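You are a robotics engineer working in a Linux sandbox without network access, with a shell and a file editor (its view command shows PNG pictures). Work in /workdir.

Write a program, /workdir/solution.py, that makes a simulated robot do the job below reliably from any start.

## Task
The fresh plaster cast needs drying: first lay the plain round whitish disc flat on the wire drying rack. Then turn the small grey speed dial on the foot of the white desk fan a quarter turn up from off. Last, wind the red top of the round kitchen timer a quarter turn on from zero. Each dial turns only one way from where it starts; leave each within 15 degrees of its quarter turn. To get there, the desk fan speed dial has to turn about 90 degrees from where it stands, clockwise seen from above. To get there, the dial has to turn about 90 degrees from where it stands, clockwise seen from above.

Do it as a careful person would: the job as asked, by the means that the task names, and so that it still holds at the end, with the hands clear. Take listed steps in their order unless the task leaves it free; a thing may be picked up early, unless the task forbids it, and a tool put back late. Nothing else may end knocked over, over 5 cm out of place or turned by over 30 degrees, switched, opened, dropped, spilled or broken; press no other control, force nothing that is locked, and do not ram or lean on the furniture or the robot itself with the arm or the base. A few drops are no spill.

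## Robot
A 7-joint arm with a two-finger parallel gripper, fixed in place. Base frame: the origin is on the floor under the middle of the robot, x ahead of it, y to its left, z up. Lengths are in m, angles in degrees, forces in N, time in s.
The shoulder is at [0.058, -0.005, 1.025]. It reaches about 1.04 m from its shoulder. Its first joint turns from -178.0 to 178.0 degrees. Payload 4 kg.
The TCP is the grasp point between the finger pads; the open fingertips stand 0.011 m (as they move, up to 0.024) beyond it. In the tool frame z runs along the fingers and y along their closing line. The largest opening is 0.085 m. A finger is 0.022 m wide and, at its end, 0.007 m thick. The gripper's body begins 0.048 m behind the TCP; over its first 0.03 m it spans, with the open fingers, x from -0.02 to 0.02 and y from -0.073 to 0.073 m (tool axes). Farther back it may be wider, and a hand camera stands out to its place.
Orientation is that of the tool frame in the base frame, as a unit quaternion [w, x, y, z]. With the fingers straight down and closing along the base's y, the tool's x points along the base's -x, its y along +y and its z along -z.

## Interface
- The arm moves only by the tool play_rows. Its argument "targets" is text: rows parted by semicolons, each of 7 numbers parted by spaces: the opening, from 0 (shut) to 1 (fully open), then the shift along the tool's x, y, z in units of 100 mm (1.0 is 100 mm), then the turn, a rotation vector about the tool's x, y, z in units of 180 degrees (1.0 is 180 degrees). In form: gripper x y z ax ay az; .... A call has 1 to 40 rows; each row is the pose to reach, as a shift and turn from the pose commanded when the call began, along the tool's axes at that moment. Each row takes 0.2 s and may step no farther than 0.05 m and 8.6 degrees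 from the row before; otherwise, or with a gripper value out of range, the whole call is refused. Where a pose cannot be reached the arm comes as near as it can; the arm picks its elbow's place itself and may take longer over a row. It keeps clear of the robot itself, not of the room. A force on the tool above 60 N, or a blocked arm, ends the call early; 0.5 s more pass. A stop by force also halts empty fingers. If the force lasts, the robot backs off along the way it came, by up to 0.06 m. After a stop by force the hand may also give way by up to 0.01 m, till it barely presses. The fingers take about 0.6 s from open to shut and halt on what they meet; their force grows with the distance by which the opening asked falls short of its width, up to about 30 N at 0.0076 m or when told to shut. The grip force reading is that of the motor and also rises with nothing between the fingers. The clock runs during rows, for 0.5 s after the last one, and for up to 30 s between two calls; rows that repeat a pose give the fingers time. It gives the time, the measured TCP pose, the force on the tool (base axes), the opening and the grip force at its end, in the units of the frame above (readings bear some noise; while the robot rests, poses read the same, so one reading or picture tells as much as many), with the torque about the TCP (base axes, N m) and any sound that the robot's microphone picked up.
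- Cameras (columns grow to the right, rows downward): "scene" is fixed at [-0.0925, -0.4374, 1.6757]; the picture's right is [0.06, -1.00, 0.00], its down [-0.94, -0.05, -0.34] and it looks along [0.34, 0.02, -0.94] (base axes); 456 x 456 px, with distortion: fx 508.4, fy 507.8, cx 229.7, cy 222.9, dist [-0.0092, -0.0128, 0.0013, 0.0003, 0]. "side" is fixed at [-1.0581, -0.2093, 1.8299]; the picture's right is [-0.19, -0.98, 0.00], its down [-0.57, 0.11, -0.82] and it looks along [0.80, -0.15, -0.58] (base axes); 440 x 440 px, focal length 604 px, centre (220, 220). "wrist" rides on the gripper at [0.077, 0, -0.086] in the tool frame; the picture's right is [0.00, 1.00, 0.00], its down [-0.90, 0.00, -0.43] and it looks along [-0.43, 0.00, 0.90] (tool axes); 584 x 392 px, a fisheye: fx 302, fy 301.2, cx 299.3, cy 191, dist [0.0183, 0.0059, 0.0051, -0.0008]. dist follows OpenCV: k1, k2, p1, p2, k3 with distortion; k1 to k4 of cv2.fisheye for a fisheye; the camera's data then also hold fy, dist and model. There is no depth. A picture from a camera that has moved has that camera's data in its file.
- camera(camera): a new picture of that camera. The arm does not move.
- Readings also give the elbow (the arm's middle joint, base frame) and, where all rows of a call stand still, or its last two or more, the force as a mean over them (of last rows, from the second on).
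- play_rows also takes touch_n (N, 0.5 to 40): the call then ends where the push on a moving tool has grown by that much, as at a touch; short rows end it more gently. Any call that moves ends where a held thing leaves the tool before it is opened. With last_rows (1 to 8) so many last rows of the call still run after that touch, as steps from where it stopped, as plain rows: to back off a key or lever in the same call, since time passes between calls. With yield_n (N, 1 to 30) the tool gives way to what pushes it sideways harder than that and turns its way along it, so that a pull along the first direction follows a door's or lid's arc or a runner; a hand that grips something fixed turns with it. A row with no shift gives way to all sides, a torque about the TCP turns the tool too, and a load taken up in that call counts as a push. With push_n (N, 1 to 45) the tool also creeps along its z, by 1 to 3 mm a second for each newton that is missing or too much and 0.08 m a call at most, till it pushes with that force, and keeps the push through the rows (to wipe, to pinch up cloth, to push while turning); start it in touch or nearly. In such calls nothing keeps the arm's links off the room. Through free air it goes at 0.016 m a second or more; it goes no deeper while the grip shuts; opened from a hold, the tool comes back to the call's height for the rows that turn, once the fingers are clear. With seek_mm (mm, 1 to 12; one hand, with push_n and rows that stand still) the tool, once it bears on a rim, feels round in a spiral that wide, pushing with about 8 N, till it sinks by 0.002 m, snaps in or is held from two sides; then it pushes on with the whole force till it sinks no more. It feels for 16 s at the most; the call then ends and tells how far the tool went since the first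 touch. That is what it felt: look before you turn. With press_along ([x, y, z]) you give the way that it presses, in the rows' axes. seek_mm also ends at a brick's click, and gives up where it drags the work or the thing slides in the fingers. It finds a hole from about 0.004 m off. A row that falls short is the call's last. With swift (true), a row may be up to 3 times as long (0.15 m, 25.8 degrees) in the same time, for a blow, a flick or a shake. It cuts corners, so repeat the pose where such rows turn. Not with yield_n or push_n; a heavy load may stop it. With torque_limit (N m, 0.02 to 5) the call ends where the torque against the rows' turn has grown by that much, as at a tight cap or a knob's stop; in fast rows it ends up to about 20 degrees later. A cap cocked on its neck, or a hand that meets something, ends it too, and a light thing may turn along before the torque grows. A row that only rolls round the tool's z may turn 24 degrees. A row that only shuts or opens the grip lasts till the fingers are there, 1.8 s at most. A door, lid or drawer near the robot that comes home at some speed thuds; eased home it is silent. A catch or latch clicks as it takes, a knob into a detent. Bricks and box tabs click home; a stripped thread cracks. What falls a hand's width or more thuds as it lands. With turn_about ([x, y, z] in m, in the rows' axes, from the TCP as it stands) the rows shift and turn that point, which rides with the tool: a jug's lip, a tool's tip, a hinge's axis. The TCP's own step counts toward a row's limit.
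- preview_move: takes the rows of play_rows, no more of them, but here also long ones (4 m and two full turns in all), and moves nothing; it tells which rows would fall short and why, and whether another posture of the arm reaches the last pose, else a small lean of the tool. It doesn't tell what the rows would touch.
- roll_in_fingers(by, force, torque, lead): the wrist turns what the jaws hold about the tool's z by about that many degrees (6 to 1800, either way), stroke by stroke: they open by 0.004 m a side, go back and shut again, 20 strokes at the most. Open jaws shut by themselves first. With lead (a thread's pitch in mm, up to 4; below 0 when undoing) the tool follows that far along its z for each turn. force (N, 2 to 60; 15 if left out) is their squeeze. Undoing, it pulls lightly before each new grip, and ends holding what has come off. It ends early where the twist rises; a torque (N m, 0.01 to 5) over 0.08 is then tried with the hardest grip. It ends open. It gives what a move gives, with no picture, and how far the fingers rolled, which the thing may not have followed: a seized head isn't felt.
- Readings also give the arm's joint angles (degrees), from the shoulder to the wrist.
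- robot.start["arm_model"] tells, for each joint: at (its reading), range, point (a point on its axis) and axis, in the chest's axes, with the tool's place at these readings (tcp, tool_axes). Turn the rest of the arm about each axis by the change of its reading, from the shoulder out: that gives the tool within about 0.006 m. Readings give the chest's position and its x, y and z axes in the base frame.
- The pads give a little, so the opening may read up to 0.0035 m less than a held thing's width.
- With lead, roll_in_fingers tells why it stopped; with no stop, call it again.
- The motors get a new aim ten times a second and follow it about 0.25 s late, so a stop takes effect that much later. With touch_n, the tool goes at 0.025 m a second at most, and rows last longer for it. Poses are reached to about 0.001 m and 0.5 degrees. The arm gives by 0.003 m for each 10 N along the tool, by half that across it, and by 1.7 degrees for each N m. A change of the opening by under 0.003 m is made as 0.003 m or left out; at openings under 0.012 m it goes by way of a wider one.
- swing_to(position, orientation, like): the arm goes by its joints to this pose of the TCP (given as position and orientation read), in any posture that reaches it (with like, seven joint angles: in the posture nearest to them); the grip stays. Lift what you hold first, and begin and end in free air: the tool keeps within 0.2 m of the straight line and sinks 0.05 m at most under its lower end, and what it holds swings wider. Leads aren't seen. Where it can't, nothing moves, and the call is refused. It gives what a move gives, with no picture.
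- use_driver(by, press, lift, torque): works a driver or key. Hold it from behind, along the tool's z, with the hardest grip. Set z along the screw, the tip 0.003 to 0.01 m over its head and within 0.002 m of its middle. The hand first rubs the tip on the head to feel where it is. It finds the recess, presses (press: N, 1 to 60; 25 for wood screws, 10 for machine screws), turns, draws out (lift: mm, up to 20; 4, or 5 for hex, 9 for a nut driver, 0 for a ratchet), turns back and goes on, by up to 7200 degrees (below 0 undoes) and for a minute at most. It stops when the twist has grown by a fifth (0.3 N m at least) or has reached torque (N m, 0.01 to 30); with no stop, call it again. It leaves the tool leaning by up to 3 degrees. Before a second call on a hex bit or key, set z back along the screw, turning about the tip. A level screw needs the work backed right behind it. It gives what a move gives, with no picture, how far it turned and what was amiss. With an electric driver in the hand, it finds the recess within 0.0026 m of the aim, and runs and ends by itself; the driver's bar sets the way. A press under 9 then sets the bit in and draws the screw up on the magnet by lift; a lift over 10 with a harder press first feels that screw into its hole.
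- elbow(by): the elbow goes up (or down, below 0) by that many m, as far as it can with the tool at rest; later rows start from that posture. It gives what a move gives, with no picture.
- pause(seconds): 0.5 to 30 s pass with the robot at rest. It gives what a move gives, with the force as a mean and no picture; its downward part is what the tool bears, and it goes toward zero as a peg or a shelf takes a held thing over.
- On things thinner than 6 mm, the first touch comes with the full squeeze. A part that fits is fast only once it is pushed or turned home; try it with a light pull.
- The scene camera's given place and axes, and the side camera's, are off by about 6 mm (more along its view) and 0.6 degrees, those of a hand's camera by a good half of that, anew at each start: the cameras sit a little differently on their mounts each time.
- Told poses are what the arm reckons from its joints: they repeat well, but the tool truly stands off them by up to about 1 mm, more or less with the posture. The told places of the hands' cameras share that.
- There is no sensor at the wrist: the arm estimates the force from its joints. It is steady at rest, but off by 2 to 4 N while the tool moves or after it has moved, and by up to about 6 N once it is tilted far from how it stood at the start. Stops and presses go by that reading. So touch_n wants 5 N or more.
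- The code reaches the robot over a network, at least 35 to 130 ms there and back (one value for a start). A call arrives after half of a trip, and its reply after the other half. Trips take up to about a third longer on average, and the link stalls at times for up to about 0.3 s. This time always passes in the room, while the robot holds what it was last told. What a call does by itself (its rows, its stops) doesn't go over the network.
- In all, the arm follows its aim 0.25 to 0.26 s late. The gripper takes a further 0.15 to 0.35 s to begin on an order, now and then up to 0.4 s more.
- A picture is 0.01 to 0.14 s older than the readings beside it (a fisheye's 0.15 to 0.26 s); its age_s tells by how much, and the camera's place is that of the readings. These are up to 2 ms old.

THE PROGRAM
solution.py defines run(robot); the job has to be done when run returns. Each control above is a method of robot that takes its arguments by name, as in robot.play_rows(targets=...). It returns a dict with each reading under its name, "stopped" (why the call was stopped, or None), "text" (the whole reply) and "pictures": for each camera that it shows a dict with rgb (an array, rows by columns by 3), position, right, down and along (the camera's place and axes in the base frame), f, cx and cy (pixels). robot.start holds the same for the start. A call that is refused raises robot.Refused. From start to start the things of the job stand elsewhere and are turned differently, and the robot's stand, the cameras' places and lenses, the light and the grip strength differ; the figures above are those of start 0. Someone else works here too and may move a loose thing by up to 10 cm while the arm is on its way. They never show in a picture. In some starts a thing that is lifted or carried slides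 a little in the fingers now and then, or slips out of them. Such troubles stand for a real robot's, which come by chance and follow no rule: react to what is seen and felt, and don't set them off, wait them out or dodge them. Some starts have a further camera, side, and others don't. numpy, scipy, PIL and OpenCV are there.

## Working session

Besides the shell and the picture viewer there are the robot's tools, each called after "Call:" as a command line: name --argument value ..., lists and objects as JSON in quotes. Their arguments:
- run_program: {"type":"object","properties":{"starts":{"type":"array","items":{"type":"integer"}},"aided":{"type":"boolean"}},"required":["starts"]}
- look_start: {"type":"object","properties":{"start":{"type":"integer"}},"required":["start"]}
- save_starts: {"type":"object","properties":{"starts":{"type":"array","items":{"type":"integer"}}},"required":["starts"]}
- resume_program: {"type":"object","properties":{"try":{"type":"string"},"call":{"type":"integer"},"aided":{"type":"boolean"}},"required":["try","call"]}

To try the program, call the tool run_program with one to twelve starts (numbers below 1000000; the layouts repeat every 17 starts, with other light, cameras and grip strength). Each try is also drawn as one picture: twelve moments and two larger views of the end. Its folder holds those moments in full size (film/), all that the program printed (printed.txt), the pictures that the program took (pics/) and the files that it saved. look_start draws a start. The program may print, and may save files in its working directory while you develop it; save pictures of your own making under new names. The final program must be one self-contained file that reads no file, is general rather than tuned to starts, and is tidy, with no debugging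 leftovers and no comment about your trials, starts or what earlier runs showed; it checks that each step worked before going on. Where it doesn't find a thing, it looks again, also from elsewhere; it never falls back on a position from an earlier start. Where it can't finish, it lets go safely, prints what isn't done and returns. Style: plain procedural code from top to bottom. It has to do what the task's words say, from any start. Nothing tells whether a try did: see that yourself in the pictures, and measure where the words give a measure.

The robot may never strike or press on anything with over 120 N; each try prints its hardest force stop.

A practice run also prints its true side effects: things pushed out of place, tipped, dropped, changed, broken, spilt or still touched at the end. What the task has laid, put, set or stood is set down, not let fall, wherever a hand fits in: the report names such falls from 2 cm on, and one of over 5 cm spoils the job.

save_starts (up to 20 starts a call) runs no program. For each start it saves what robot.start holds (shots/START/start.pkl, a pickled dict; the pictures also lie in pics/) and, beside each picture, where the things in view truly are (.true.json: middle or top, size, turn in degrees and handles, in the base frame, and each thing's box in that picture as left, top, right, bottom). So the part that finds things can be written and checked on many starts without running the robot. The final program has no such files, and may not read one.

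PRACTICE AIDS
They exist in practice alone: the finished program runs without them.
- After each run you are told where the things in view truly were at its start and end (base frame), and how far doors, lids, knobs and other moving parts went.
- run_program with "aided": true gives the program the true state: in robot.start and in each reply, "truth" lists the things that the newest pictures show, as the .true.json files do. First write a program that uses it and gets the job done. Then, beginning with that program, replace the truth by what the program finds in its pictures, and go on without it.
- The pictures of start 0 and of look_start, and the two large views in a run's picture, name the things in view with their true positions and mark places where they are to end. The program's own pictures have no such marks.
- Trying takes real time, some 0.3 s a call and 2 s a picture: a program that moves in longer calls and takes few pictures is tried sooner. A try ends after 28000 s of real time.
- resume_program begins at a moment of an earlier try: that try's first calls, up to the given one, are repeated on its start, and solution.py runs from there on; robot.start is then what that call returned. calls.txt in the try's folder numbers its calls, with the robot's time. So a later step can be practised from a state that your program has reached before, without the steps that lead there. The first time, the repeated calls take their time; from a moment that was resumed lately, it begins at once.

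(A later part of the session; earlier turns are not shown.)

```bash
cd /workdir; cat parts/3_plan.py
```

```text
# ---------------------------------------------------------------- arm model and clearances

def arm_model(start):
    model, chest = start["arm_model"], np.array(start["chest axes"], float).T
    origin, axes = np.array(start["chest position"]), np.array(model["axis"]) @ chest.T
    return {"at": np.radians(model["at"]), "range": np.radians(model["range"]),
            "points": np.array(model["point"]) @ chest.T + origin,
            "axes": axes / np.linalg.norm(axes, axis=1, keepdims=True),
            "tcp": chest @ model["tcp"] + origin,
            "tool": Rotation.from_matrix(chest @ np.array(model["tool_axes"]).T).as_matrix()}


def forward(arm, joints):
    """TCP, tool axes, joint points and joint axes for rows of joint angles."""
    turn, shift = np.tile(np.eye(3), (len(joints), 1, 1)), np.zeros((len(joints), 3))
    points, axes = [], []
    for point, axis, change in zip(arm["points"], arm["axes"], (joints - arm["at"]).T):
        points.append(turn @ point + shift)
        axes.append(turn @ axis)
        turn = turn @ Rotation.from_rotvec(change[:, None] * axis).as_matrix()
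        shift = points[-1] - turn @ point
    return turn @ arm["tcp"] + shift, turn @ arm["tool"], np.stack(points, 1), np.stack(axes, 1)


def reach_for(arm, joints, poses, rounds):
    """Least joint motion toward the poses, which is how the arm follows rows."""
    goal = hand_axes(poses[:, 3], poses[:, 4])
    for _ in range(rounds):
        tcp, tool, points, axes = forward(arm, joints)
        error = np.c_[poses[:, :3] - tcp, 0.5 * np.cross(tool, goal, axis=1).sum(2)]
        moves = np.concatenate([np.cross(axes, tcp[:, None] - points), axes], 2)
        square = moves.transpose(0, 2, 1) @ moves + 2e-4 * np.eye(6)
        joints = joints + np.clip((moves @ np.linalg.solve(square, error[..., None]))[..., 0], -0.4, 0.4)
    return joints


def hand_balls(opening):
    """Balls (x, y, z, radius) in the tool frame that cover the pads, and those for the rest of the hand."""
    side, tip = opening / 2, tip_reach(opening)
    pads = [(x, s * (side + y), tip - z, r) for s in (-1, 1) for x in (-0.006, 0.006)
            for y, z, r in ((0.004, 0.006, 0.006), (0.008, 0.018, 0.008), (0.008, 0.032, 0.008))]
    balls = []
    for s in (-1, 1):
        balls += [(0, s * (side + 0.02), tip - 0.054, 0.019), (0, s * 0.058, -0.08, 0.021),
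                  (0, s * 0.02, -0.07, 0.024), (0.074, s * 0.03, -0.154, 0.02)]
        balls += [(-0.053, s * 0.017, z, 0.003) for z in (-0.088, -0.122)]
        balls += [(x, s * 0.013, z, 0.003) for x, z in ((0.089, -0.082), (0.1, -0.105), (0.066, -0.093))]
    balls += [(0.083, 0, -0.099, 0.018), (-0.042, 0, -0.105, 0.014)]
    balls += [(0, 0, z, 0.042) for z in np.arange(-0.125, -0.28, -0.03)]
    return np.array(pads), np.array(balls)


def link_balls(points):
    shoulder, elbow, wrist = points[:, 1], points[:, 3], points[:, 5]
    centres = [shoulder + (elbow - shoulder) * t for t in (0.4, 0.6, 0.8, 1.0)]
    centres += [elbow + (wrist - elbow) * t for t in (0.2, 0.4, 0.6, 0.8, 1.0)]
    return np.stack(centres, 1), np.array([0.06, 0.06, 0.06, 0.075, 0.06, 0.052, 0.052, 0.058, 0.064])


def outside(*excess):
    """Signed distance from a block, given how far a point exceeds each of its bounds."""
    excess = np.stack(excess)
    return np.linalg.norm(np.maximum(excess, 0), axis=0) + np.minimum(excess.max(0), 0)


def from_round_thing(points, foot, radius, height):
    d = points - foot
    return outside(np.hypot(d[..., 0], d[..., 1]) - radius, d[..., 2] - height)


def from_fan_head(job, points):
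    """Distance from the fan's cage and motor, and from whatever the fan backs onto."""
    back, side, up = np.moveaxis((points - job["fan"]) @ turned(job["fan_yaw"]), -1, 0)
    cage = outside(np.abs(back - 0.024) - 0.01, np.hypot(side, up - HUB_H) - CAGE_R + 0.042) - 0.042
    motor = outside(np.abs(back - 0.13) - 0.06, np.abs(side) - 0.07, up - HUB_H - 0.05)
    return np.minimum(np.minimum(cage, motor), 0.22 - back)


def from_low_things(job, points, skip):
    """Distance from the things that have been found on the bench."""
    foot = job["fan"] + FOOT_BEHIND * level(job["fan_yaw"])
    gaps = [np.full(points.shape[:-1], 1.0)]
    if "fan" not in skip:
        gaps += [from_round_thing(points, foot, FOOT_R, FOOT_H - 0.012),
                 from_round_thing(points, foot, FOOT_R - 0.015, FOOT_H),
                 from_round_thing(points, job["fan"], KNOB_R, KNOB_TOP)]
    for name, radius, height in (("cast", CAST_R, CAST_H), ("timer", TIMER_R, TIMER_H)):
        if name not in skip and job.get(name) is not None:
            gaps.append(from_round_thing(points, job[name], radius, height))
    if "rack" not in skip and job.get("rack") is not None:
        d = (points - job["rack"]) @ turned(job["rack_yaw"])
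        gaps.append(outside(np.abs(d[..., 0]) - RACK_HALF[0] - 0.002, np.abs(d[..., 1]) - RACK_HALF[1] - 0.002,
                            d[..., 2] - RACK_H))
    return np.min(gaps, 0)


def from_clutter(job, points):
    if job.get("clutter") is None:
        return np.full(points.shape[:-1], 1.0)
    corner, step, gaps = job["clutter"]
    return ndimage.map_coordinates(gaps, np.moveaxis((points - corner) / step, -1, 0), order=1, cval=1.0)


def crowding(job, joints, poses, pads, body, touch):
    """A cost that grows as the arm nears things or its joint limits, and the least gap to a known thing."""
    tcp, _, points, _ = forward(job["arm"], joints)
    links, link_radii = link_balls(points)
    balls = np.vstack([pads, body])
    hand = poses[:, None, :3] + balls[:, :3] @ hand_axes(poses[:, 3], poses[:, 4]).transpose(0, 2, 1)
    low = np.c_[from_low_things(job, hand[:, :len(pads)], touch), from_low_things(job, hand[:, len(pads):], ())]
    arm_gap = (from_fan_head(job, links) - link_radii).min(1)
    head_gap = (from_fan_head(job, hand) - balls[:, 3]).min(1)
    low_gap = (low - balls[:, 3]).min(1)
    clutter_gap = (from_clutter(job, hand) - balls[:, 3]).min(1)
    limits = job["arm"]["range"]
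    slack = np.degrees(np.minimum(joints - limits[:, 0], limits[:, 1] - joints))
    slack[:, 3] = np.minimum(slack[:, 3], np.degrees(joints[:, 3]) - 15.0)
    slack = slack.min(1) - 5000.0 * np.maximum(np.linalg.norm(tcp - poses[:, :3], axis=1) - 0.003, 0)
    cost = (6 * np.maximum(1 - arm_gap / 0.05, 0) ** 2 + 5 * np.maximum(1 - head_gap / 0.035, 0) ** 2
            + 4 * np.maximum(1 - low_gap / 0.016, 0) ** 2 + 2 * np.maximum(1 - clutter_gap / 0.02, 0) ** 2
            + 3 * np.maximum(1 - slack / 15.0, 0) ** 2)
    return cost, np.min([arm_gap, head_gap, low_gap, slack / 1000.0], 0)


def best_route(job, legs, extra=0.0, opening=None, touch=(), load=None):
    """Of many routes from the present pose, given leg by leg, the least crowded one that is free.

    The pads, and the load between them, may come up to the things named in touch.
    """
    routes = np.stack(np.broadcast_arrays(job["pose"][None], *legs), 1)
    pads, body = hand_balls(opening or job["reply"]["gripper_width"])
    if load is not None:
        pads = np.vstack([pads, load])
    steps = np.diff(routes, axis=1)
    total = extra + np.linalg.norm(steps[..., :3], axis=2).sum(1) + np.abs(steps[..., 3:]).sum((1, 2)) / 400
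    joints = np.tile(np.radians(job["reply"]["joint angles"]), (len(routes), 1))
    floor = min(crowding(job, joints[:1], routes[:1, 0], pads, body, touch)[1][0] - 0.001, 0.002)
    for leg in range(steps.shape[1]):
        count = int(np.ceil(np.abs(steps[:, leg] / [0.025, 0.025, 0.025, 15, 10]).max()))
        worst = np.zeros(len(routes))
        for k in range(1, count + 1):
            poses = routes[:, leg] + steps[:, leg] * k / count
            joints = reach_for(job["arm"], joints, poses, 2)
            cost, gap = crowding(job, joints, poses, pads, body, touch)
            free = gap > floor
            if not free.any():
                return None
            routes, steps, joints = routes[free], steps[free], joints[free]
            total, worst = total[free], np.maximum(worst, cost)[free]
        total = total + worst
    return routes[total.argmin(), 1:]


def route_to(job, legs, extra=0.0, **options):
    """The best route that ends with one of these series of legs: straight there, over the top, or by the middle."""
    here, first = job["pose"], np.atleast_2d(legs[0])
    starts, ends = [np.tile(here, (len(first), 1))], [first]
    raised, above = here.copy(), first.copy()
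    raised[2] = above[:, 2] = max(here[2], BENCH_Z + 0.2)
    starts.append(np.tile(raised, (len(first), 1)))
    ends.append(above)
    middle = np.r_[fan_point(job, -0.18, -0.03, 0.22), here[3], 0.0]
    starts.append(np.tile(middle, (len(first), 1)))
    ends.append(np.c_[starts[-1][:, :3], first[:, 3:]])
    legs = [np.concatenate(starts), np.concatenate(ends)] + [np.tile(leg, (3, 1)) for leg in legs]
    return best_route(job, legs, np.tile(extra + np.zeros(len(first)), 3), **options)


def fan_point(job, back, side, up):
    """A point given from the bench under the fan's dial, along the fan's own axes."""
    return job["fan"] + turned(job["fan_yaw"]) @ [back, side, up]


def same_headings(job, heading):
    """The heading and its whole turns that lie near the hand's present one."""
    near = job["pose"][3] + wrap(heading - job["pose"][3])
    return near + np.array([0.0, -360.0, 360.0])
```

```bash
cd /workdir; cat parts/4_move.py; cat parts/5_aided.py
```

```text
# ---------------------------------------------------------------- moving

def tool_pose(reply):
    w, x, y, z = reply["orientation"]
    return np.array(reply["position"], float), Rotation.from_quat([x, y, z, w]).as_matrix()


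def take_reading(job, reply, aim=None):
    """Keep the reply, and the pose that the arm now holds: the aim if it got there, else the reading."""
    job["reply"] = reply
    position, axes = tool_pose(reply)
    arrived = aim is not None and not reply["stopped"] and np.linalg.norm(position - aim[:3]) < 0.008
    if arrived:
        job["pose"], job["axes"] = aim, hand_axes(aim[3], aim[4])
    else:
        near = job["pose"][3] if aim is None else aim[3]
        heading = near + wrap(bearing(axes[:, 1]) - 90.0 - near)
        lean = np.degrees(np.arctan2(axes[:, 2] @ level(heading), -axes[2, 2]))
        job["pose"], job["axes"] = np.r_[position, heading, lean], axes
    return arrived


def play(job, poses, **options):
    """One call through these poses; True if the last was reached."""
    shifts = (poses[:, :3] - job["pose"][:3]) @ job["axes"] * 10
    turns = Rotation.from_matrix(job["axes"].T @ hand_axes(poses[:, 3], poses[:, 4])).as_rotvec() / np.pi
    rows = np.c_[np.full(len(poses), job["opening"] / MAX_OPENING), shifts, turns]
    targets = ";".join(" ".join(f"{value:.5f}" for value in row) for row in rows)
    return take_reading(job, job["robot"].play_rows(targets=targets, **options), poses[-1])


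def move(job, goal, step=0.035, **options):
    """Go straight to the pose; True if it was reached."""
    change = goal - job["pose"]
    count = int(np.ceil(max(np.linalg.norm(change[:3]) / step, np.hypot(*change[3:]) / 7.0)))
    poses = job["pose"] + change * np.arange(1, count + 1)[:, None] / max(count, 1)
    return all(play(job, poses[k:k + 22], **options) for k in range(0, count, 22))


def follow(job, route, **options):
    return all(move(job, pose, **options) for pose in route)


def set_opening(job, opening):
    job["opening"] = opening
    play(job, job["pose"][None])
    return job["reply"]["gripper_width"]


def go_to(job, position, heading, lean):
    """Take the free hand to a pose, or to one with about that heading; False if there is no free way."""
    headings = (same_headings(job, heading)[:, None] + [0, -15, 15, -30, 30, -50, 50]).ravel()
    poses = np.c_[np.tile(position, (len(headings), 1)), headings, np.full(len(headings), lean)]
    route = route_to(job, [poses], np.abs(wrap(headings - heading)) / 30)
    return route is not None and follow(job, route)


def draw_in(job):
    """Bring the hand up and in toward the robot's own column."""
    base = job["arm"]["points"][0]
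    position = base + 0.28 * level(bearing(job["pose"][:3] - base))
    position[2] = job["arm"]["points"][1, 2] + 0.145
    move(job, np.r_[position, job["pose"][3:]])


def swing_round(job, direction, heading):
    """From the drawn-in place, swing to that direction, elbow up, with the camera facing the heading."""
    heading = direction + 180.0 + np.clip(wrap(heading - direction - 180.0), -160.0, 160.0)
    position = job["arm"]["points"][0] + 0.3 * level(direction)
    position[2] = job["arm"]["points"][1, 2] + 0.125
    pose = np.r_[position, heading, 0.0]
    seed = np.radians([[wrap(direction), 0, 0, 90, 0, 90, wrap(heading - direction - 180.0)]])
    like = np.degrees(reach_for(job["arm"], seed, pose[None], 10)[0])
    x, y, z, w = Rotation.from_matrix(hand_axes(heading, 0.0)).as_quat()
    reply = job["robot"].swing_to(position=position.tolist(), orientation=[w, x, y, z], like=like.tolist())
    take_reading(job, reply, pose)

import pickle
def truth(job):
    T=job['T']
    for t in job['last'].get('truth',[]): T[t['name']+('_top' if 'top' in t else '')]=t
    return T
def look(job, camera='wrist', name=''):
    r=job['robot'].camera(camera=camera); job['last']=r
    job['log'].append(dict(name=name,cam=camera,pic=r['pictures'][camera],reply={k:v for k,v in job['reply'].items() if k not in('truth','pictures')},truth=r.get('truth'),known=dict(truth(job))))
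    T=truth(job)
    job['cast']=np.array(T['fresh round cast']['centre'])-[0,0,.008] if not job.get('held') else None
    job['timer']=np.array(T['dial']['centre'])-[0,0,.048]
    job['rack']=np.array(T['drying rack_top']['top'])-[0,0,.031]; job['rack_yaw']=T['drying rack_top']['yaw']
    print(name,job['reply']['time_s'],job['pose'].round(3),job['reply']['joint angles'],job['reply']['gripper_width'],job['reply']['ft_force'],job['reply']['stopped'],'| cast',T['fresh round cast']['centre'],T['fresh round cast']['tilt'],'rack',T['drying rack_top']['top'],'knob',T['desk fan speed dial']['now'],'timer',T['dial']['centre'],T['dial']['now'],T.get('kitchen timer',{}).get('yaw'))

def grip_poses(centre, headings, leans, along, across=0.0):
    axes = hand_axes(headings, leans)
    return np.c_[centre - axes[..., 2] * along - axes[..., 0] * np.reshape(across, (-1, 1)), headings, leans]

def cast_grips(foot, headings, leans):
    across = 0.008 * np.sin(np.radians(leans))
    poses = grip_poses(foot, headings, leans, tip_reach(2 * CAST_R), across)
    return shifted(poses, UP * (0.0025 + np.abs(np.sin(np.radians(leans))) * (0.011 - np.abs(across)))[:, None])

def run(robot):
    job={'robot':robot,'arm':arm_model(robot.start),'opening':MAX_OPENING,'pose':np.zeros(5),'T':{},'last':robot.start,'log':[]}
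    take_reading(job,robot.start)
    try: work(job)
    finally: pickle.dump(dict(log=job['log'],start=robot.start),open('log.pkl','wb'))

def work(job):
    T=truth(job)
    job['fan']=np.array(T['desk fan speed dial']['centre'])-[0,0,.041]; job['fan_yaw']=yaw=T['drying rack_top']['yaw']
    draw_in(job)
    swing_round(job,bearing(fan_point(job,-0.22,0,0)-job['arm']['points'][0]),yaw)
    look(job,'scene','ready'); look(job,'wrist','ready')
    for k,(b,s,u,h) in enumerate([(-0.17,0.03,0.31,0),(-0.27,-0.04,0.28,-35),(-0.16,-0.16,0.27,10)]):
        print(go_to(job,fan_point(job,b,s,u),yaw+h,0.0)); look(job,name='survey%d'%k)
    for attempt in range(4):
        h,l=grid(job['pose'][3]+np.arange(-330,331,10.),np.array([-30.,-20,-10,0,10,20,30])).T
        g=cast_grips(job['cast'],h,l); was=job['cast']
        route=route_to(job,[backed_off(g,0.09),g],np.abs(l)/40,touch=('cast',))
        print(route); follow(job,route[:-1]); look(job,name='hover')
        if np.linalg.norm(was-job['cast'])>0.005: continue
        g=route[-1]
        move(job,backed_off(g,0.035)); look(job,name='mid')
        if np.linalg.norm(was-job['cast'])>0.005: continue
        move(job,g,0.01); look(job,name='around')
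        set_opening(job,0.0); job['held']=True; look(job,name='shut')
        offset=hand_axes(g[3],g[4]).T@(was-g[:3])
        goal=job['rack']+RACK_H*UP+0.02*level(yaw+90)
        move(job,shifted(g,0.044*UP),0.015); look(job,name='lifted')
        h=g[3]+np.arange(-330,331,10.); l=np.full(len(h),g[4])
        place=np.c_[goal-hand_axes(h,l)@offset,h,l]
        ring=(was+0.008*UP+0.027*level(np.arange(0,360,30.))-g[:3])@hand_axes(g[3],g[4])
        route=best_route(job,[shifted(place,0.013*UP)],touch=('rack',),load=np.c_[ring,np.full(12,0.008)])
        print(route)
        follow(job,route,step=0.025); look(job,name='carried')
        if job['reply']['gripper_width']>0.06:
            move(job,shifted(job['pose'],-0.02*UP),0.001,touch_n=5); print(job['reply']['stopped'])
        set_opening(job,MAX_OPENING); job['held']=False
        move(job,backed_off(job['pose'],0.09)); look(job,name='laid')
        if job['cast'][2]>0.765: break
        go_to(job,fan_point(job,-0.17,0.03,0.31),yaw,0.0); look(job,name='again')
    print(go_to(job,fan_point(job,-0.08,-0.01,0.115),yaw+8,20.0)); look(job,name='knobview')
    set_opening(job,0.05)
    h=(same_headings(job,yaw)[:,None]+np.arange(10,45,2.)).ravel(); h,l=grid(h,np.array([45.,47,49])).T
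    knob=job['fan']+KNOB_H*UP
    g=grip_poses(knob,h,l,0.015); e=grip_poses(knob,h-30,l,0.015)
    route=route_to(job,[backed_off(g,0.06),g,grip_poses(knob,h-15,l,0.015),e],touch=('fan',)); print(route)
    follow(job,route[:3]); look(job,name='predial'); g=route[3]
    move(job,g,0.012); look(job,name='atdial')
    arc=grip_poses(knob,g[3]-np.linspace(0,30,9),np.full(9,g[4]),0.015)
    for i in range(3):
        set_opening(job,0.0); play(job,arc[1:]); set_opening(job,0.05); look(job,name='stroke')
        play(job,arc[-3::-2])
    move(job,backed_off(g,0.06)); set_opening(job,MAX_OPENING)
    print(go_to(job,fan_point(job,-0.08,-0.01,0.115),yaw+8,20.0)); look(job,name='knobview2')
    print(go_to(job,fan_point(job,-0.2,-0.06,0.25),yaw-40,0.0)); look(job,name='survey3')
    for attempt in range(3):
        h,l=grid(job['pose'][3]+np.arange(-330,331,10.),np.array([-30.,-24,-18,-12,-6,0,10,20])).T
        was=job['timer']; c=was+0.046*UP
        arcs=[grip_poses(c,h-d,l,0.012) for d in (0,30,60,90)]
        route=route_to(job,[backed_off(arcs[0],0.08)]+arcs,np.abs(l)/30,touch=('timer',)); print(route)
        follow(job,route[:3]); look(job,name='thover'); g=route[3]
        if np.linalg.norm(was-job['timer'])>0.005: continue
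        move(job,backed_off(g,0.035)); look(job,name='tmid')
        if np.linalg.norm(was-job['timer'])<0.005: break
    move(job,g,0.012); look(job,name='taround')
    set_opening(job,0.0); look(job,name='tshut')
    arc=shifted(grip_poses(c,g[3]-np.linspace(0,92,19),np.full(19,g[4]),0.012),-0.004*UP)
    play(job,arc[:1]); look(job,name='tpress')
    play(job,arc[1:10]); look(job,name='thalf'); play(job,arc[10:]); look(job,name='tdone')
    play(job,shifted(arc[-1:],0.004*UP)); set_opening(job,MAX_OPENING); look(job,name='topen')
    move(job,backed_off(job['pose'],0.08)); look(job,name='tafter')
```

```bash
cd /workdir; cat data.py base.py fing.py rect.py grid.py
```

```text
import pickle, json, glob, os, numpy as np
def load(i):
    s=pickle.load(open(f'/workdir/shots/{i}/start.pkl','rb')); th={}
    for f in sorted(glob.glob(f'/workdir/shots/{i}/pics/*.true.json')):
        for t in json.load(open(f))['things']:
            th.setdefault(t['name']+('_top' if 'top' in t else ''),t)
    return s,th
IDS=sorted(int(d) for d in os.listdir('/workdir/shots'))
import numpy as np, cv2, pickle
from scipy.spatial.transform import Rotation as Rot

def pose_of(r):
    w,x,y,z=r['orientation']
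    return np.array(r['position'],float), Rot.from_quat([x,y,z,w]).as_matrix()

def hand_axes(heading, lean):
    """heading: horizontal direction the camera looks to (tool -x); lean>0 tips fingers toward heading"""
    return Rot.from_euler('z',heading,degrees=True).as_matrix()@Rot.from_euler('y',180-lean,degrees=True).as_matrix()

def rows_to(p0,R0,p1,R1,g,step=0.04,turn=8.0):
    d=R0.T@(p1-p0); rv=Rot.from_matrix(R0.T@R1).as_rotvec()
    n=int(max(1,np.ceil(np.linalg.norm(d)/step),np.ceil(np.degrees(np.linalg.norm(rv))/turn)))
    return ';'.join(' '.join('%.5f'%v for v in [g,*(d*10*k/n),*(rv/np.pi*k/n)]) for k in range(1,n+1))

def rays(pic,uv):
    uv=np.asarray(uv,float).reshape(-1,1,2)
    K=np.array([[pic['f'],0,pic['cx']],[0,pic.get('fy',pic['f']),pic['cy']],[0,0,1.]])
    if pic.get('model')=='fisheye': n=cv2.fisheye.undistortPoints(uv,K,np.array(pic['dist'],float))
    else: n=cv2.undistortPoints(uv,K,np.array(pic.get('dist',[0,0,0,0,0]),float))
    n=n.reshape(-1,2)
    d=n[:,:1]*np.array(pic['right'])+n[:,1:]*np.array(pic['down'])+np.array(pic['along'])
    return d/np.linalg.norm(d,axis=1,keepdims=True)

def project(pic,P):
    P=np.asarray(P,float)-np.array(pic['position'])
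    x,y,z=P@np.array(pic['right']),P@np.array(pic['down']),P@np.array(pic['along'])
    k=pic.get('dist',[0]*5)
    if pic.get('model')=='fisheye':
        r=np.hypot(x,y)+1e-12; t=np.arctan2(r,z); t2=t*t
        s=t*(1+t2*(k[0]+t2*(k[1]+t2*(k[2]+t2*k[3]))))/r
        a,b=x*s,y*s
    else:
        x,y=x/z,y/z; r2=x*x+y*y; s=1+r2*(k[0]+r2*(k[1]+r2*k[4]))
        a=x*s+2*k[2]*x*y+k[3]*(r2+2*x*x); b=y*s+k[2]*(r2+2*y*y)+2*k[3]*x*y
    return np.stack([pic['f']*a+pic['cx'],pic.get('fy',pic['f'])*b+pic['cy']],-1)
from data import *
from base import *
from scipy.optimize import least_squares
from scipy.ndimage import map_coordinates
N=np.array([[0,1,0],[-.9026,0,-.4305],[-.4305,0,.9026]]).T
def cam(w,m):
    C=Rot.from_rotvec(np.radians(m[3:])).as_matrix()@N
    return dict(w,position=np.array([.077,0,-.086])+np.array(m[:3])/1000,right=C[:,0],down=C[:,1],along=C[:,2])
# a, b, shift to the brighter side, n
def edges(g):
    yi,ys,yo,zt,zb,xf,xn=g[:7]
    return [((-xf,yi,7),(-xf,yi,-23),(0,-1,0),16),((7,yi,zt),(-7,yi,zt),(0,-1,0),10),((xn,ys,8),(xn,ys,-22),(0,1,0),14),((xn,yo,-2),(xn,yo,-22),(0,-1,0),10),
     ((xn,43.5,zt+g[7]),(xn,48,zt+g[7]),(0,0,1),6),((xn,45.3,zb),(xn,48.5,zb),(0,0,1),4)]
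def model(g):
    P=[];T=[];B=[];I=[]
    for s in(-1,1):
        for j,(a,b,br,n) in enumerate(edges(g)):
            f=np.array([1,s,1])/1000
            P+=list(np.linspace(a,b,n)*f); T+=[(np.array(b)-a)*f*.01]*n; B+=[np.array(br)*f]*n; I+=[j]*n
    return map(np.array,(P,T,B,I))
def normals(c,P,T,B):
    uv=project(c,P); t=project(c,P+T)-uv; n=t[:,::-1]*[1,-1]; n/=np.linalg.norm(n,axis=1,keepdims=True)
    return uv,n*np.sign(((project(c,P+B)-uv)*n).sum(1))[:,None]
def samp(im,uv): return map_coordinates(im,[uv[...,1],uv[...,0]],order=1,mode='nearest')
def measure(im,uv,n,reach):
    t=np.arange(-reach-1,reach+1.01,.25); pr=samp(im,uv[:,None]+t[None,:,None]*n[:,None])
    g=pr[:,8:]-pr[:,:-8]; t=t[4:-4]
    k=(g*np.exp(-.5*(t/reach)**2)).argmax(1); pk=g[np.arange(len(g)),k]
    w=np.clip(g-.5*pk[:,None],0,None)*(np.abs(t[None]-t[k][:,None])<=1.5)
    return uv+n*((w*t).sum(1)/(w.sum(1)+1e-9))[:,None],pk
def fit(w,g):
    im=cv2.GaussianBlur(w['rgb'].astype(np.float32).mean(2),(0,0),.6); L=np.log(cv2.GaussianBlur(im,(0,0),1)+10)
    P,T,B,I=model(g); uv,n=normals(cam(w,np.zeros(6)),P,T,B)
    r=np.arange(-7,7.1,1.); G=np.stack(np.meshgrid(r,r,np.arange(-15,15.1,1.5)),-1).reshape(-1,3)@N.T
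    U=project(cam(w,np.zeros(6)),P[None]-G[:,None]/1000)
    sc=np.clip(samp(L,U+1.5*n)-samp(L,U-1.5*n),-.3,.4).mean(1)
    m=np.r_[G[sc.argmax()],0,0,0]
    for reach in(4,2.5,2):
        uv,n=normals(cam(w,m),P,T,B); e,pk=measure(im,uv,n,reach); wt=np.clip(pk/20,0,1)
        f=lambda m:np.r_[wt*((project(cam(w,m),P)-e)*n).sum(1)/.3,m[:3]@N/[2,2,4.5],m[3:]/.3]
        m=least_squares(f,m,loss='soft_l1').x
    return m,sc.max(),(e,n,wt),((project(cam(w,m),P)-e)*n).sum(1),I
if __name__=='__main__':
    np.set_printoptions(precision=2,suppress=True,linewidth=200)
    g=np.array([42.74,44.31,49.47,12.05,-25.59,10.65,11.14,-3.3])
    W=[load(i)[0]['pictures']['wrist'] for i in IDS]
    for it in range(6):
        out=[fit(w,g) for w in W]; M=np.array([o[0] for o in out]); r=np.array([o[3] for o in out]); I=out[0][4]
        print('g',g,'mean',M.mean(0),'sd',M.std(0),'res',[round(float(np.median(r[:,I==j])),2) for j in range(6)],'rms',np.median(np.abs(r)), 'score',np.sort([o[1] for o in out])[:5])
        M0=M-M.mean(0)
        def f(g):
            P,*_=model(g); return np.concatenate([o[2][2]*((project(cam(w,m),P)-o[2][0])*o[2][1]).sum(1) for w,m,o in zip(W,M,out)])
        g=least_squares(f,g,loss='soft_l1',f_scale=.4).x
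    print((M[:,:3]@N).std(0))
import pickle,cv2,numpy as np
from base import *
def rect(pic,o,a,b,ra,rb,k=2000,grid=0.02):
    u=np.arange(ra[0],ra[1],1/k); v=np.arange(rb[1],rb[0],-1/k)
    P=np.array(o)+u[None,:,None]*np.array(a)+v[:,None,None]*np.array(b)
    uv=project(pic,P).astype(np.float32)
    im=cv2.remap(cv2.cvtColor(pic['rgb'],cv2.COLOR_RGB2BGR),uv[...,0],uv[...,1],cv2.INTER_CUBIC)
    im=(255*(im/255.)**0.7).astype(np.uint8); im0=im.copy()
    for g in np.arange(np.ceil(ra[0]/grid)*grid,ra[1],grid):
        x=int((g-ra[0])*k); cv2.line(im,(x,0),(x,im.shape[0]),(0,200,0),1)
    for g in np.arange(np.ceil(rb[0]/grid)*grid,rb[1],grid):
        y=int((rb[1]-g)*k); cv2.line(im,(0,y),(im.shape[1],y),(0,200,0),1)
    im=cv2.addWeighted(im,.4,im0,.6,0)
    for g in np.arange(np.ceil(ra[0]/grid)*grid,ra[1],grid):
        cv2.putText(im,'%d'%round(g*1000),(int((g-ra[0])*k)-10,12),0,0.35,(0,0,255),1)
    for g in np.arange(np.ceil(rb[0]/grid)*grid,rb[1],grid):
        cv2.putText(im,'%d'%round(g*1000),(0,int((rb[1]-g)*k)+4),0,0.35,(0,0,255),1)
    return im
if __name__=='__main__':
    log=pickle.load(open('runs/003_start0/log.pkl','rb'))
    ims=[];f=[]
    for n,c,r,s in log:
        p,R=pose_of(s); pic=r['pictures'][c]
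        if c=='scene':
            ims.append(rect(pic,p,R[:,0 if n=='xz' else 1],R[:,2],(-.13,.13),(-.38,.04)))
        if n.startswith('fanside'):
            f.append(rect(pic,(0.243,-0.485,0),(1,0,0),(0,0,1),(-.1,.2),(.72,1.16)))
    cv2.imwrite('view/a.png',np.hstack(ims)); cv2.imwrite('view/b.png',np.hstack(f))
import sys,cv2,numpy as np
out=sys.argv[1]; cols=int(sys.argv[2]); k=float(sys.argv[3])
ims=[]
for f in sys.argv[4:]:
    im=cv2.resize(cv2.imread(f),None,fx=k,fy=k,interpolation=cv2.INTER_CUBIC)
    cv2.putText(im,f.split('/')[-3][:14]+'/'+f.split('/')[-1][:-4] if f.count('/')>1 else f,(5,20),0,0.55,(0,255,0),2); ims.append(im)
h=max(i.shape[0] for i in ims); w=max(i.shape[1] for i in ims)
ims=[np.pad(i,((0,h-i.shape[0]),(0,w-i.shape[1]),(0,0))) for i in ims]
while len(ims)%cols: ims.append(ims[0]*0)
cv2.imwrite(out,np.vstack([np.hstack(ims[k:k+cols]) for k in range(0,len(ims),cols)]))
```

```bash
cd /workdir; python - <<'E'
s=open('parts/5_aided.py').read()
import re
a=s.index("    print(name,job['reply']['time_s']"); b=s.index("\n",a)
s=s[:a]+"""    now=(tuple(np.round(T['fresh round cast']['centre'],2)),tuple(np.round(T['dial']['centre'],2)),tuple(np.round(T['drying rack_top']['top'],2)))
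    if job.get('was') and not job.get('held') and np.abs(np.array(now)-job['was']).max()>0.015 and name!='laid': print(name,'moved',job['was'].tolist(),np.array(now).tolist())
    job['was']=np.array(now)
    if job['reply']['stopped']: print(name,job['reply']['stopped'])
    if name in('shut','lifted','carried'): print(name,job['reply']['gripper_width'],end='; ')"""+s[b:]
s=s.replace("print(route); ","").replace("; print(route)","").replace("        print(route)\n","").replace("; print(job['reply']['stopped'])","")
s=re.sub(r"print\((go_to\(.*?\))\); look",r"\1 or print('no way'); look",s)
open('parts/5_aided.py','w').write(s)
E
cat parts/1_head.py parts/3_plan.py parts/4_move.py parts/5_aided.py > solution.py; python -c "import ast;ast.parse(open('solution.py').read())"; grep -n print parts/5_aided.py
```

```text
15:    if job.get('was') and not job.get('held') and np.abs(np.array(now)-job['was']).max()>0.015 and name!='laid': print(name,'moved',job['was'].tolist(),np.array(now).tolist())
17:    if job['reply']['stopped']: print(name,job['reply']['stopped'])
18:    if name in('shut','lifted','carried'): print(name,job['reply']['gripper_width'],end='; ')
42:        go_to(job,fan_point(job,b,s,u),yaw+h,0.0) or print('no way'); look(job,name='survey%d'%k)
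68:    go_to(job,fan_point(job,-0.08,-0.01,0.115),yaw+8,20.0) or print('no way'); look(job,name='knobview')
81:    go_to(job,fan_point(job,-0.08,-0.01,0.115),yaw+8,20.0) or print('no way'); look(job,name='knobview2')
82:    go_to(job,fan_point(job,-0.2,-0.06,0.25),yaw-40,0.0) or print('no way'); look(job,name='survey3')
```

Call:
run_program --starts '[0,4,6,7,9,12]' --aided true

```text
start 0: the program crashed; ended at 6 s after 4 calls; force stops 0; side effects: none; picture: runs/010_start0/film.png
truly, at the start (base frame, m): fresh round cast middle [0.185, -0.663, 0.748], turned -173.0 degrees; drying rack top [0.095, -0.435, 0.771], turned 0.0 degrees; desk fan speed dial middle [0.243, -0.485, 0.781], turned to 0.0 degrees (shut 0.0, open 120.0); dial middle [-0.014, -0.63, 0.788], turned to 0.0 degrees (shut 0.0, open 355.0); desk fan head middle [0.33, -0.485, 1.006], turned to 0.0 degrees (shut 0.0, open 25.0); desk fan vanes middle [0.258, -0.485, 1.006], turned to -0.0 degrees (shut 0.0, open 360.0); desk fan middle [0.305, -0.485, 0.876], turned 0.0 degrees; desk fan plug middle [0.476, -0.6, 0.9], turned -90.0 degrees; desk fan cord middle [0.448, -0.572, 0.777]; drying rack middle [0.095, -0.434, 0.756], turned 0.0 degrees
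truly, at the end (base frame, m): fresh round cast middle [0.185, -0.663, 0.748], turned -173.0 degrees; drying rack top [0.095, -0.435, 0.771], turned 0.0 degrees; desk fan speed dial middle [0.243, -0.485, 0.781], turned to 0.0 degrees (shut 0.0, open 120.0); dial middle [-0.014, -0.63, 0.788], turned to 0.0 degrees (shut 0.0, open 355.0); desk fan vanes middle [0.258, -0.485, 1.006], turned to -0.0 degrees (shut 0.0, open 360.0); alginate jar lid middle [-0.1, -0.405, 0.842], turned 0.0 degrees; desk fan head middle [0.33, -0.485, 1.006], turned to 0.0 degrees (shut 0.0, open 25.0); alginate jar middle [-0.1, -0.405, 0.792], turned 0.0 degrees; plaster jar lid middle [-0.215, -0.405, 0.842], turned 0.0 degrees; drying rack middle [0.095, -0.434, 0.756], turned 0.0 degrees
truly, parts that move: desk fan speed dial turns from 0 (shut) to 120 (open) degrees: 0 at the start, 0 to 0 on the way, 0 at the end; dial turns from 0 (shut) to 355 (open) degrees: 0 at the start, 0 to 0 on the way, 0 at the end; desk fan head turns from 0 (shut) to 25 (open) degrees: 0 at the start, 0 to 0 on the way, 0 at the end; desk fan vanes turns from 0 (shut) to 360 (open) degrees: -0 at the start, -0 to -0 on the way, -0 at the end
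Traceback (most recent call last):
  File "solution.py", line 365, in run
    try: work(job)
         ~~~~^^^^^
  File "solution.py", line 373, in work
    look(job,'scene','ready'); look(job,'wrist','ready')
                               ~~~~^^^^^^^^^^^^^^^^^^^^^
  File "solution.py", line 348, in look
    if job.get('was') and not job.get('held') and np.abs(np.array(now)-job['was']).max()>0.015 and name!='laid': print(name,'moved',job['was'].tolist(),np.array(now).tolist())
       ~~~~~~~^^^^^^^
ValueError: The truth value of an array with more than one element is ambiguous. Use a.any() or a.all()

start 4: the program crashed; ended at 4 s after 4 calls; force stops 0; side effects: none; picture: runs/010_start4/film.png
truly, at the start (base frame, m): fresh round cast middle [0.19, -0.733, 0.748], turned 63.0 degrees; drying rack top [0.095, -0.485, 0.771], turned 0.0 degrees; desk fan speed dial middle [0.243, -0.535, 0.781], turned to 0.0 degrees (shut 0.0, open 120.0); dial middle [-0.014, -0.68, 0.788], turned to 0.0 degrees (shut 0.0, open 355.0); desk fan vanes middle [0.258, -0.535, 1.006], turned to -0.0 degrees (shut 0.0, open 360.0); desk fan head middle [0.33, -0.535, 1.006], turned to 0.0 degrees (shut 0.0, open 25.0); alginate jar lid middle [-0.1, -0.455, 0.842], turned 0.0 degrees; drying rack middle [0.095, -0.484, 0.756], turned 0.0 degrees; alginate jar middle [-0.1, -0.455, 0.792], turned 0.0 degrees; plaster jar lid middle [-0.215, -0.455, 0.842], turned 0.0 degrees; desk fan middle [0.305, -0.535, 0.876], turned 0.0 degrees; powder spoon middle [-0.065, -0.575, 0.749], turned 4.0 degrees
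truly, at the end (base frame, m): fresh round cast middle [0.19, -0.733, 0.748], turned 63.0 degrees; drying rack top [0.095, -0.485, 0.771], turned 0.0 degrees; desk fan speed dial middle [0.243, -0.535, 0.781], turned to 0.0 degrees (shut 0.0, open 120.0); dial middle [-0.014, -0.68, 0.788], turned to 0.0 degrees (shut 0.0, open 355.0); desk fan vanes middle [0.258, -0.535, 1.006], turned to -0.0 degrees (shut 0.0, open 360.0); alginate jar lid middle [-0.1, -0.455, 0.842], turned 0.0 degrees; desk fan head middle [0.33, -0.535, 1.006], turned to 0.0 degrees (shut 0.0, open 25.0); alginate jar middle [-0.1, -0.455, 0.792], turned 0.0 degrees; plaster jar lid middle [-0.215, -0.455, 0.842], turned 0.0 degrees; drying rack middle [0.095, -0.484, 0.756], turned 0.0 degrees
truly, parts that move: desk fan speed dial turns from 0 (shut) to 120 (open) degrees: 0 at the start, 0 to 0 on the way, 0 at the end; dial turns from 0 (shut) to 355 (open) degrees: 0 at the start, 0 to 0 on the way, 0 at the end; desk fan vanes turns from 0 (shut) to 360 (open) degrees: -0 at the start, -0 to -0 on the way, -0 at the end; desk fan head turns from 0 (shut) to 25 (open) degrees: 0 at the start, 0 to 0 on the way, 0 at the end
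Traceback (most recent call last):
  File "solution.py", line 365, in run
    try: work(job)
         ~~~~^^^^^
  File "solution.py", line 373, in work
    look(job,'scene','ready'); look(job,'wrist','ready')
                               ~~~~^^^^^^^^^^^^^^^^^^^^^
  File "solution.py", line 348, in look
    if job.get('was') and not job.get('held') and np.abs(np.array(now)-job['was']).max()>0.015 and name!='laid': print(name,'moved',job['was'].tolist(),np.array(now).tolist())
       ~~~~~~~^^^^^^^
ValueError: The truth value of an array with more than one element is ambiguous. Use a.any() or a.all()

start 6: the program crashed; ended at 5 s after 4 calls; force stops 0; side effects: none; picture: runs/010_start6/film.png
truly, at the start (base frame, m): fresh round cast middle [0.679, -0.374, 0.748], turned -87.0 degrees; drying rack top [0.375, -0.311, 0.771], turned 45.0 degrees; desk fan speed dial middle [0.515, -0.242, 0.781], turned to 0.0 degrees (shut 0.0, open 120.0); dial middle [0.436, -0.526, 0.788], turned to 0.0 degrees (shut 0.0, open 355.0); desk fan vanes middle [0.525, -0.231, 1.006], turned to -0.0 degrees (shut 0.0, open 360.0); desk fan head middle [0.576, -0.181, 1.006], turned to 0.0 degrees (shut 0.0, open 25.0); desk fan middle [0.559, -0.198, 0.876], turned 45.0 degrees; drying rack middle [0.374, -0.311, 0.756], turned 45.0 degrees; alginate jar lid middle [0.216, -0.428, 0.842], turned 45.0 degrees; desk fan plug middle [0.761, -0.158, 0.9], turned -45.0 degrees
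truly, at the end (base frame, m): fresh round cast middle [0.679, -0.374, 0.748], turned -87.0 degrees; drying rack top [0.375, -0.311, 0.771], turned 45.0 degrees; desk fan speed dial middle [0.515, -0.242, 0.781], turned to 0.0 degrees (shut 0.0, open 120.0); dial middle [0.436, -0.526, 0.788], turned to 0.0 degrees (shut 0.0, open 355.0); desk fan vanes middle [0.525, -0.231, 1.006], turned to -0.0 degrees (shut 0.0, open 360.0); alginate jar lid middle [0.216, -0.428, 0.842], turned 45.0 degrees; desk fan head middle [0.576, -0.181, 1.006], turned to 0.0 degrees (shut 0.0, open 25.0); drying rack middle [0.374, -0.311, 0.756], turned 45.0 degrees; alginate jar middle [0.216, -0.428, 0.792], turned 45.0 degrees; plaster jar lid middle [0.134, -0.509, 0.842], turned 45.0 degrees
truly, parts that move: desk fan speed dial turns from 0 (shut) to 120 (open) degrees: 0 at the start, 0 to 0 on the way, 0 at the end; dial turns from 0 (shut) to 355 (open) degrees: 0 at the start, 0 to 0 on the way, 0 at the end; desk fan vanes turns from 0 (shut) to 360 (open) degrees: -0 at the start, -0 to -0 on the way, -0 at the end; desk fan head turns from 0 (shut) to 25 (open) degrees: 0 at the start, 0 to 0 on the way, 0 at the end
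Traceback (most recent call last):
  File "solution.py", line 365, in run
    try: work(job)
         ~~~~^^^^^
  File "solution.py", line 373, in work
    look(job,'scene','ready'); look(job,'wrist','ready')
                               ~~~~^^^^^^^^^^^^^^^^^^^^^
  File "solution.py", line 348, in look
    if job.get('was') and not job.get('held') and np.abs(np.array(now)-job['was']).max()>0.015 and name!='laid': print(name,'moved',job['was'].tolist(),np.array(now).tolist())
       ~~~~~~~^^^^^^^
ValueError: The truth value of an array with more than one element is ambiguous. Use a.any() or a.all()

start 7: the program crashed; ended at 4 s after 4 calls; force stops 0; side effects: none; picture: runs/010_start7/film.png
truly, at the start (base frame, m): fresh round cast middle [0.085, -0.575, 0.748], turned 0.0 degrees; drying rack top [0.095, -0.435, 0.771], turned 0.0 degrees; desk fan speed dial middle [0.243, -0.485, 0.781], turned to 0.0 degrees (shut 0.0, open 120.0); dial middle [0.163, -0.658, 0.788], turned to 0.0 degrees (shut 0.0, open 355.0); alginate jar lid middle [-0.1, -0.405, 0.842], turned 0.0 degrees; plaster jar lid middle [-0.215, -0.405, 0.842], turned 0.0 degrees; mixing stick middle [-0.206, -0.512, 0.811], turned 0.0 degrees; alginate jar middle [-0.1, -0.405, 0.792], turned 0.0 degrees; plaster jar middle [-0.215, -0.405, 0.792], turned 0.0 degrees; mixing stick middle [-0.206, -0.535, 0.811], turned 0.0 degrees; mixing stick middle [-0.206, -0.558, 0.811], turned 0.0 degrees; stick pot middle [-0.22, -0.535, 0.782], turned 0.0 degrees; water jug middle [-0.355, -0.43, 0.812], turned -160.0 degrees; powder spoon middle [-0.065, -0.525, 0.749], turned 4.0 degrees; drying rack middle [0.095, -0.434, 0.756], turned 0.0 degrees; mixing cup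 middle [-0.35, -0.575, 0.79], turned 0.0 degrees
truly, at the end (base frame, m): fresh round cast middle [0.085, -0.575, 0.748], turned 0.0 degrees; drying rack top [0.095, -0.435, 0.771], turned 0.0 degrees; desk fan speed dial middle [0.243, -0.485, 0.781], turned to 0.0 degrees (shut 0.0, open 120.0); dial middle [0.163, -0.658, 0.788], turned to 0.0 degrees (shut 0.0, open 355.0); desk fan vanes middle [0.258, -0.485, 1.006], turned to -0.0 degrees (shut 0.0, open 360.0); alginate jar lid middle [-0.1, -0.405, 0.842], turned 0.0 degrees; desk fan head middle [0.33, -0.485, 1.006], turned to 0.0 degrees (shut 0.0, open 25.0); alginate jar middle [-0.1, -0.405, 0.792], turned 0.0 degrees; plaster jar lid middle [-0.215, -0.405, 0.842], turned 0.0 degrees; drying rack middle [0.095, -0.434, 0.756], turned 0.0 degrees
truly, parts that move: desk fan speed dial turns from 0 (shut) to 120 (open) degrees: 0 at the start, 0 to 0 on the way, 0 at the end; dial turns from 0 (shut) to 355 (open) degrees: 0 at the start, 0 to 0 on the way, 0 at the end; desk fan vanes turns from 0 (shut) to 360 (open) degrees: -0 at the start, -0 to -0 on the way, -0 at the end; desk fan head turns from 0 (shut) to 25 (open) degrees: 0 at the start, 0 to 0 on the way, 0 at the end
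Traceback (most recent call last):
  File "solution.py", line 365, in run
    try: work(job)
         ~~~~^^^^^
  File "solution.py", line 373, in work
    look(job,'scene','ready'); look(job,'wrist','ready')
                               ~~~~^^^^^^^^^^^^^^^^^^^^^
  File "solution.py", line 348, in look
    if job.get('was') and not job.get('held') and np.abs(np.array(now)-job['was']).max()>0.015 and name!='laid': print(name,'moved',job['was'].tolist(),np.array(now).tolist())
       ~~~~~~~^^^^^^^
ValueError: The truth value of an array with more than one element is ambiguous. Use a.any() or a.all()

start 9: the program crashed; ended at 3 s after 4 calls; force stops 0; side effects: none; picture: runs/010_start9/film.png
truly, at the start (base frame, m): fresh round cast middle [0.205, -0.755, 0.748], turned 91.0 degrees; drying rack top [0.095, -0.485, 0.771], turned 0.0 degrees; desk fan speed dial middle [0.243, -0.535, 0.781], turned to 0.0 degrees (shut 0.0, open 120.0); dial middle [-0.014, -0.68, 0.788], turned to 0.0 degrees (shut 0.0, open 355.0); desk fan vanes middle [0.258, -0.535, 1.006], turned to -0.0 degrees (shut 0.0, open 360.0); desk fan head middle [0.33, -0.535, 1.006], turned to 0.0 degrees (shut 0.0, open 25.0); drying rack middle [0.095, -0.484, 0.756], turned 0.0 degrees; alginate jar lid middle [-0.1, -0.455, 0.842], turned 0.0 degrees; desk fan middle [0.305, -0.535, 0.876], turned 0.0 degrees; alginate jar middle [-0.1, -0.455, 0.792], turned 0.0 degrees; powder spoon middle [-0.065, -0.575, 0.749], turned 4.0 degrees; plaster jar lid middle [-0.215, -0.455, 0.842], turned 0.0 degrees; kitchen timer middle [-0.014, -0.68, 0.757], turned 0.0 degrees; square mould middle [0.055, -0.71, 0.755], turned 8.0 degrees; desk fan plug middle [0.476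, -0.65, 0.9], turned -90.0 degrees; mixing stick middle [-0.206, -0.562, 0.811], turned 0.0 degrees
truly, at the end (base frame, m): fresh round cast middle [0.205, -0.755, 0.748], turned 91.0 degrees; drying rack top [0.095, -0.485, 0.771], turned 0.0 degrees; desk fan speed dial middle [0.243, -0.535, 0.781], turned to 0.0 degrees (shut 0.0, open 120.0); dial middle [-0.014, -0.68, 0.788], turned to 0.0 degrees (shut 0.0, open 355.0); desk fan vanes middle [0.258, -0.535, 1.006], turned to -0.0 degrees (shut 0.0, open 360.0); alginate jar lid middle [-0.1, -0.455, 0.842], turned 0.0 degrees; desk fan head middle [0.33, -0.535, 1.006], turned to 0.0 degrees (shut 0.0, open 25.0); alginate jar middle [-0.1, -0.455, 0.792], turned 0.0 degrees; plaster jar lid middle [-0.215, -0.455, 0.842], turned 0.0 degrees; drying rack middle [0.095, -0.484, 0.756], turned 0.0 degrees
truly, parts that move: desk fan speed dial turns from 0 (shut) to 120 (open) degrees: 0 at the start, 0 to 0 on the way, 0 at the end; dial turns from 0 (shut) to 355 (open) degrees: 0 at the start, 0 to 0 on the way, 0 at the end; desk fan vanes turns from 0 (shut) to 360 (open) degrees: -0 at the start, -0 to -0 on the way, -0 at the end; desk fan head turns from 0 (shut) to 25 (open) degrees: 0 at the start, 0 to 0 on the way, 0 at the end
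Traceback (most recent call last):
  File "solution.py", line 365, in run
    try: work(job)
         ~~~~^^^^^
  File "solution.py", line 373, in work
    look(job,'scene','ready'); look(job,'wrist','ready')
                               ~~~~^^^^^^^^^^^^^^^^^^^^^
  File "solution.py", line 348, in look
    if job.get('was') and not job.get('held') and np.abs(np.array(now)-job['was']).max()>0.015 and name!='laid': print(name,'moved',job['was'].tolist(),np.array(now).tolist())
       ~~~~~~~^^^^^^^
ValueError: The truth value of an array with more than one element is ambiguous. Use a.any() or a.all()

start 12: the program crashed; ended at 2 s after 4 calls; force stops 0; side effects: none; picture: runs/010_start12/film.png
truly, at the start (base frame, m): fresh round cast middle [0.085, -0.625, 0.748], turned 0.0 degrees; drying rack top [0.095, -0.485, 0.771], turned 0.0 degrees; desk fan speed dial middle [0.243, -0.535, 0.781], turned to 0.0 degrees (shut 0.0, open 120.0); dial middle [0.191, -0.741, 0.788], turned to 0.0 degrees (shut 0.0, open 355.0); desk fan vanes middle [0.258, -0.535, 1.006], turned to -0.0 degrees (shut 0.0, open 360.0); alginate jar lid middle [-0.1, -0.455, 0.842], turned 0.0 degrees; desk fan head middle [0.33, -0.535, 1.006], turned to 0.0 degrees (shut 0.0, open 25.0); drying rack middle [0.095, -0.484, 0.756], turned 0.0 degrees; alginate jar middle [-0.1, -0.455, 0.792], turned 0.0 degrees; plaster jar lid middle [-0.215, -0.455, 0.842], turned 0.0 degrees; powder spoon middle [-0.065, -0.575, 0.749], turned 4.0 degrees; plaster jar middle [-0.215, -0.455, 0.792], turned 0.0 degrees; mixing stick middle [-0.206, -0.562, 0.811], turned 0.0 degrees
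truly, at the end (base frame, m): fresh round cast middle [0.085, -0.625, 0.748], turned 0.0 degrees; drying rack top [0.095, -0.485, 0.771], turned 0.0 degrees; desk fan speed dial middle [0.243, -0.535, 0.781], turned to 0.0 degrees (shut 0.0, open 120.0); dial middle [0.191, -0.741, 0.788], turned to 0.0 degrees (shut 0.0, open 355.0); desk fan vanes middle [0.258, -0.535, 1.006], turned to -0.0 degrees (shut 0.0, open 360.0); alginate jar lid middle [-0.1, -0.455, 0.842], turned 0.0 degrees; desk fan head middle [0.33, -0.535, 1.006], turned to 0.0 degrees (shut 0.0, open 25.0); alginate jar middle [-0.1, -0.455, 0.792], turned 0.0 degrees; plaster jar lid middle [-0.215, -0.455, 0.842], turned 0.0 degrees; drying rack middle [0.095, -0.484, 0.756], turned 0.0 degrees
truly, parts that move: desk fan speed dial turns from 0 (shut) to 120 (open) degrees: 0 at the start, 0 to 0 on the way, 0 at the end; dial turns from 0 (shut) to 355 (open) degrees: 0 at the start, 0 to 0 on the way, 0 at the end; desk fan vanes turns from 0 (shut) to 360 (open) degrees: -0 at the start, -0 to -0 on the way, -0 at the end; desk fan head turns from 0 (shut) to 25 (open) degrees: 0 at the start, 0 to 0 on the way, 0 at the end
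Traceback (most recent call last):
  File "solution.py", line 365, in run
    try: work(job)
         ~~~~^^^^^
  File "solution.py", line 373, in work
    look(job,'scene','ready'); look(job,'wrist','ready')
                               ~~~~^^^^^^^^^^^^^^^^^^^^^
  File "solution.py", line 348, in look
    if job.get('was') and not job.get('held') and np.abs(np.array(now)-job['was']).max()>0.015 and name!='laid': print(name,'moved',job['was'].tolist(),np.array(now).tolist())
       ~~~~~~~^^^^^^^
ValueError: The truth value of an array with more than one element is ambiguous. Use a.any() or a.all()
```

```bash
cd /workdir; sed -i "s/if job.get('was') and not/if 'was' in job and not/" parts/5_aided.py; cat parts/1_head.py parts/3_plan.py parts/4_move.py parts/5_aided.py > solution.py; rm -rf runs/010_*
```

```text
(no output)
```

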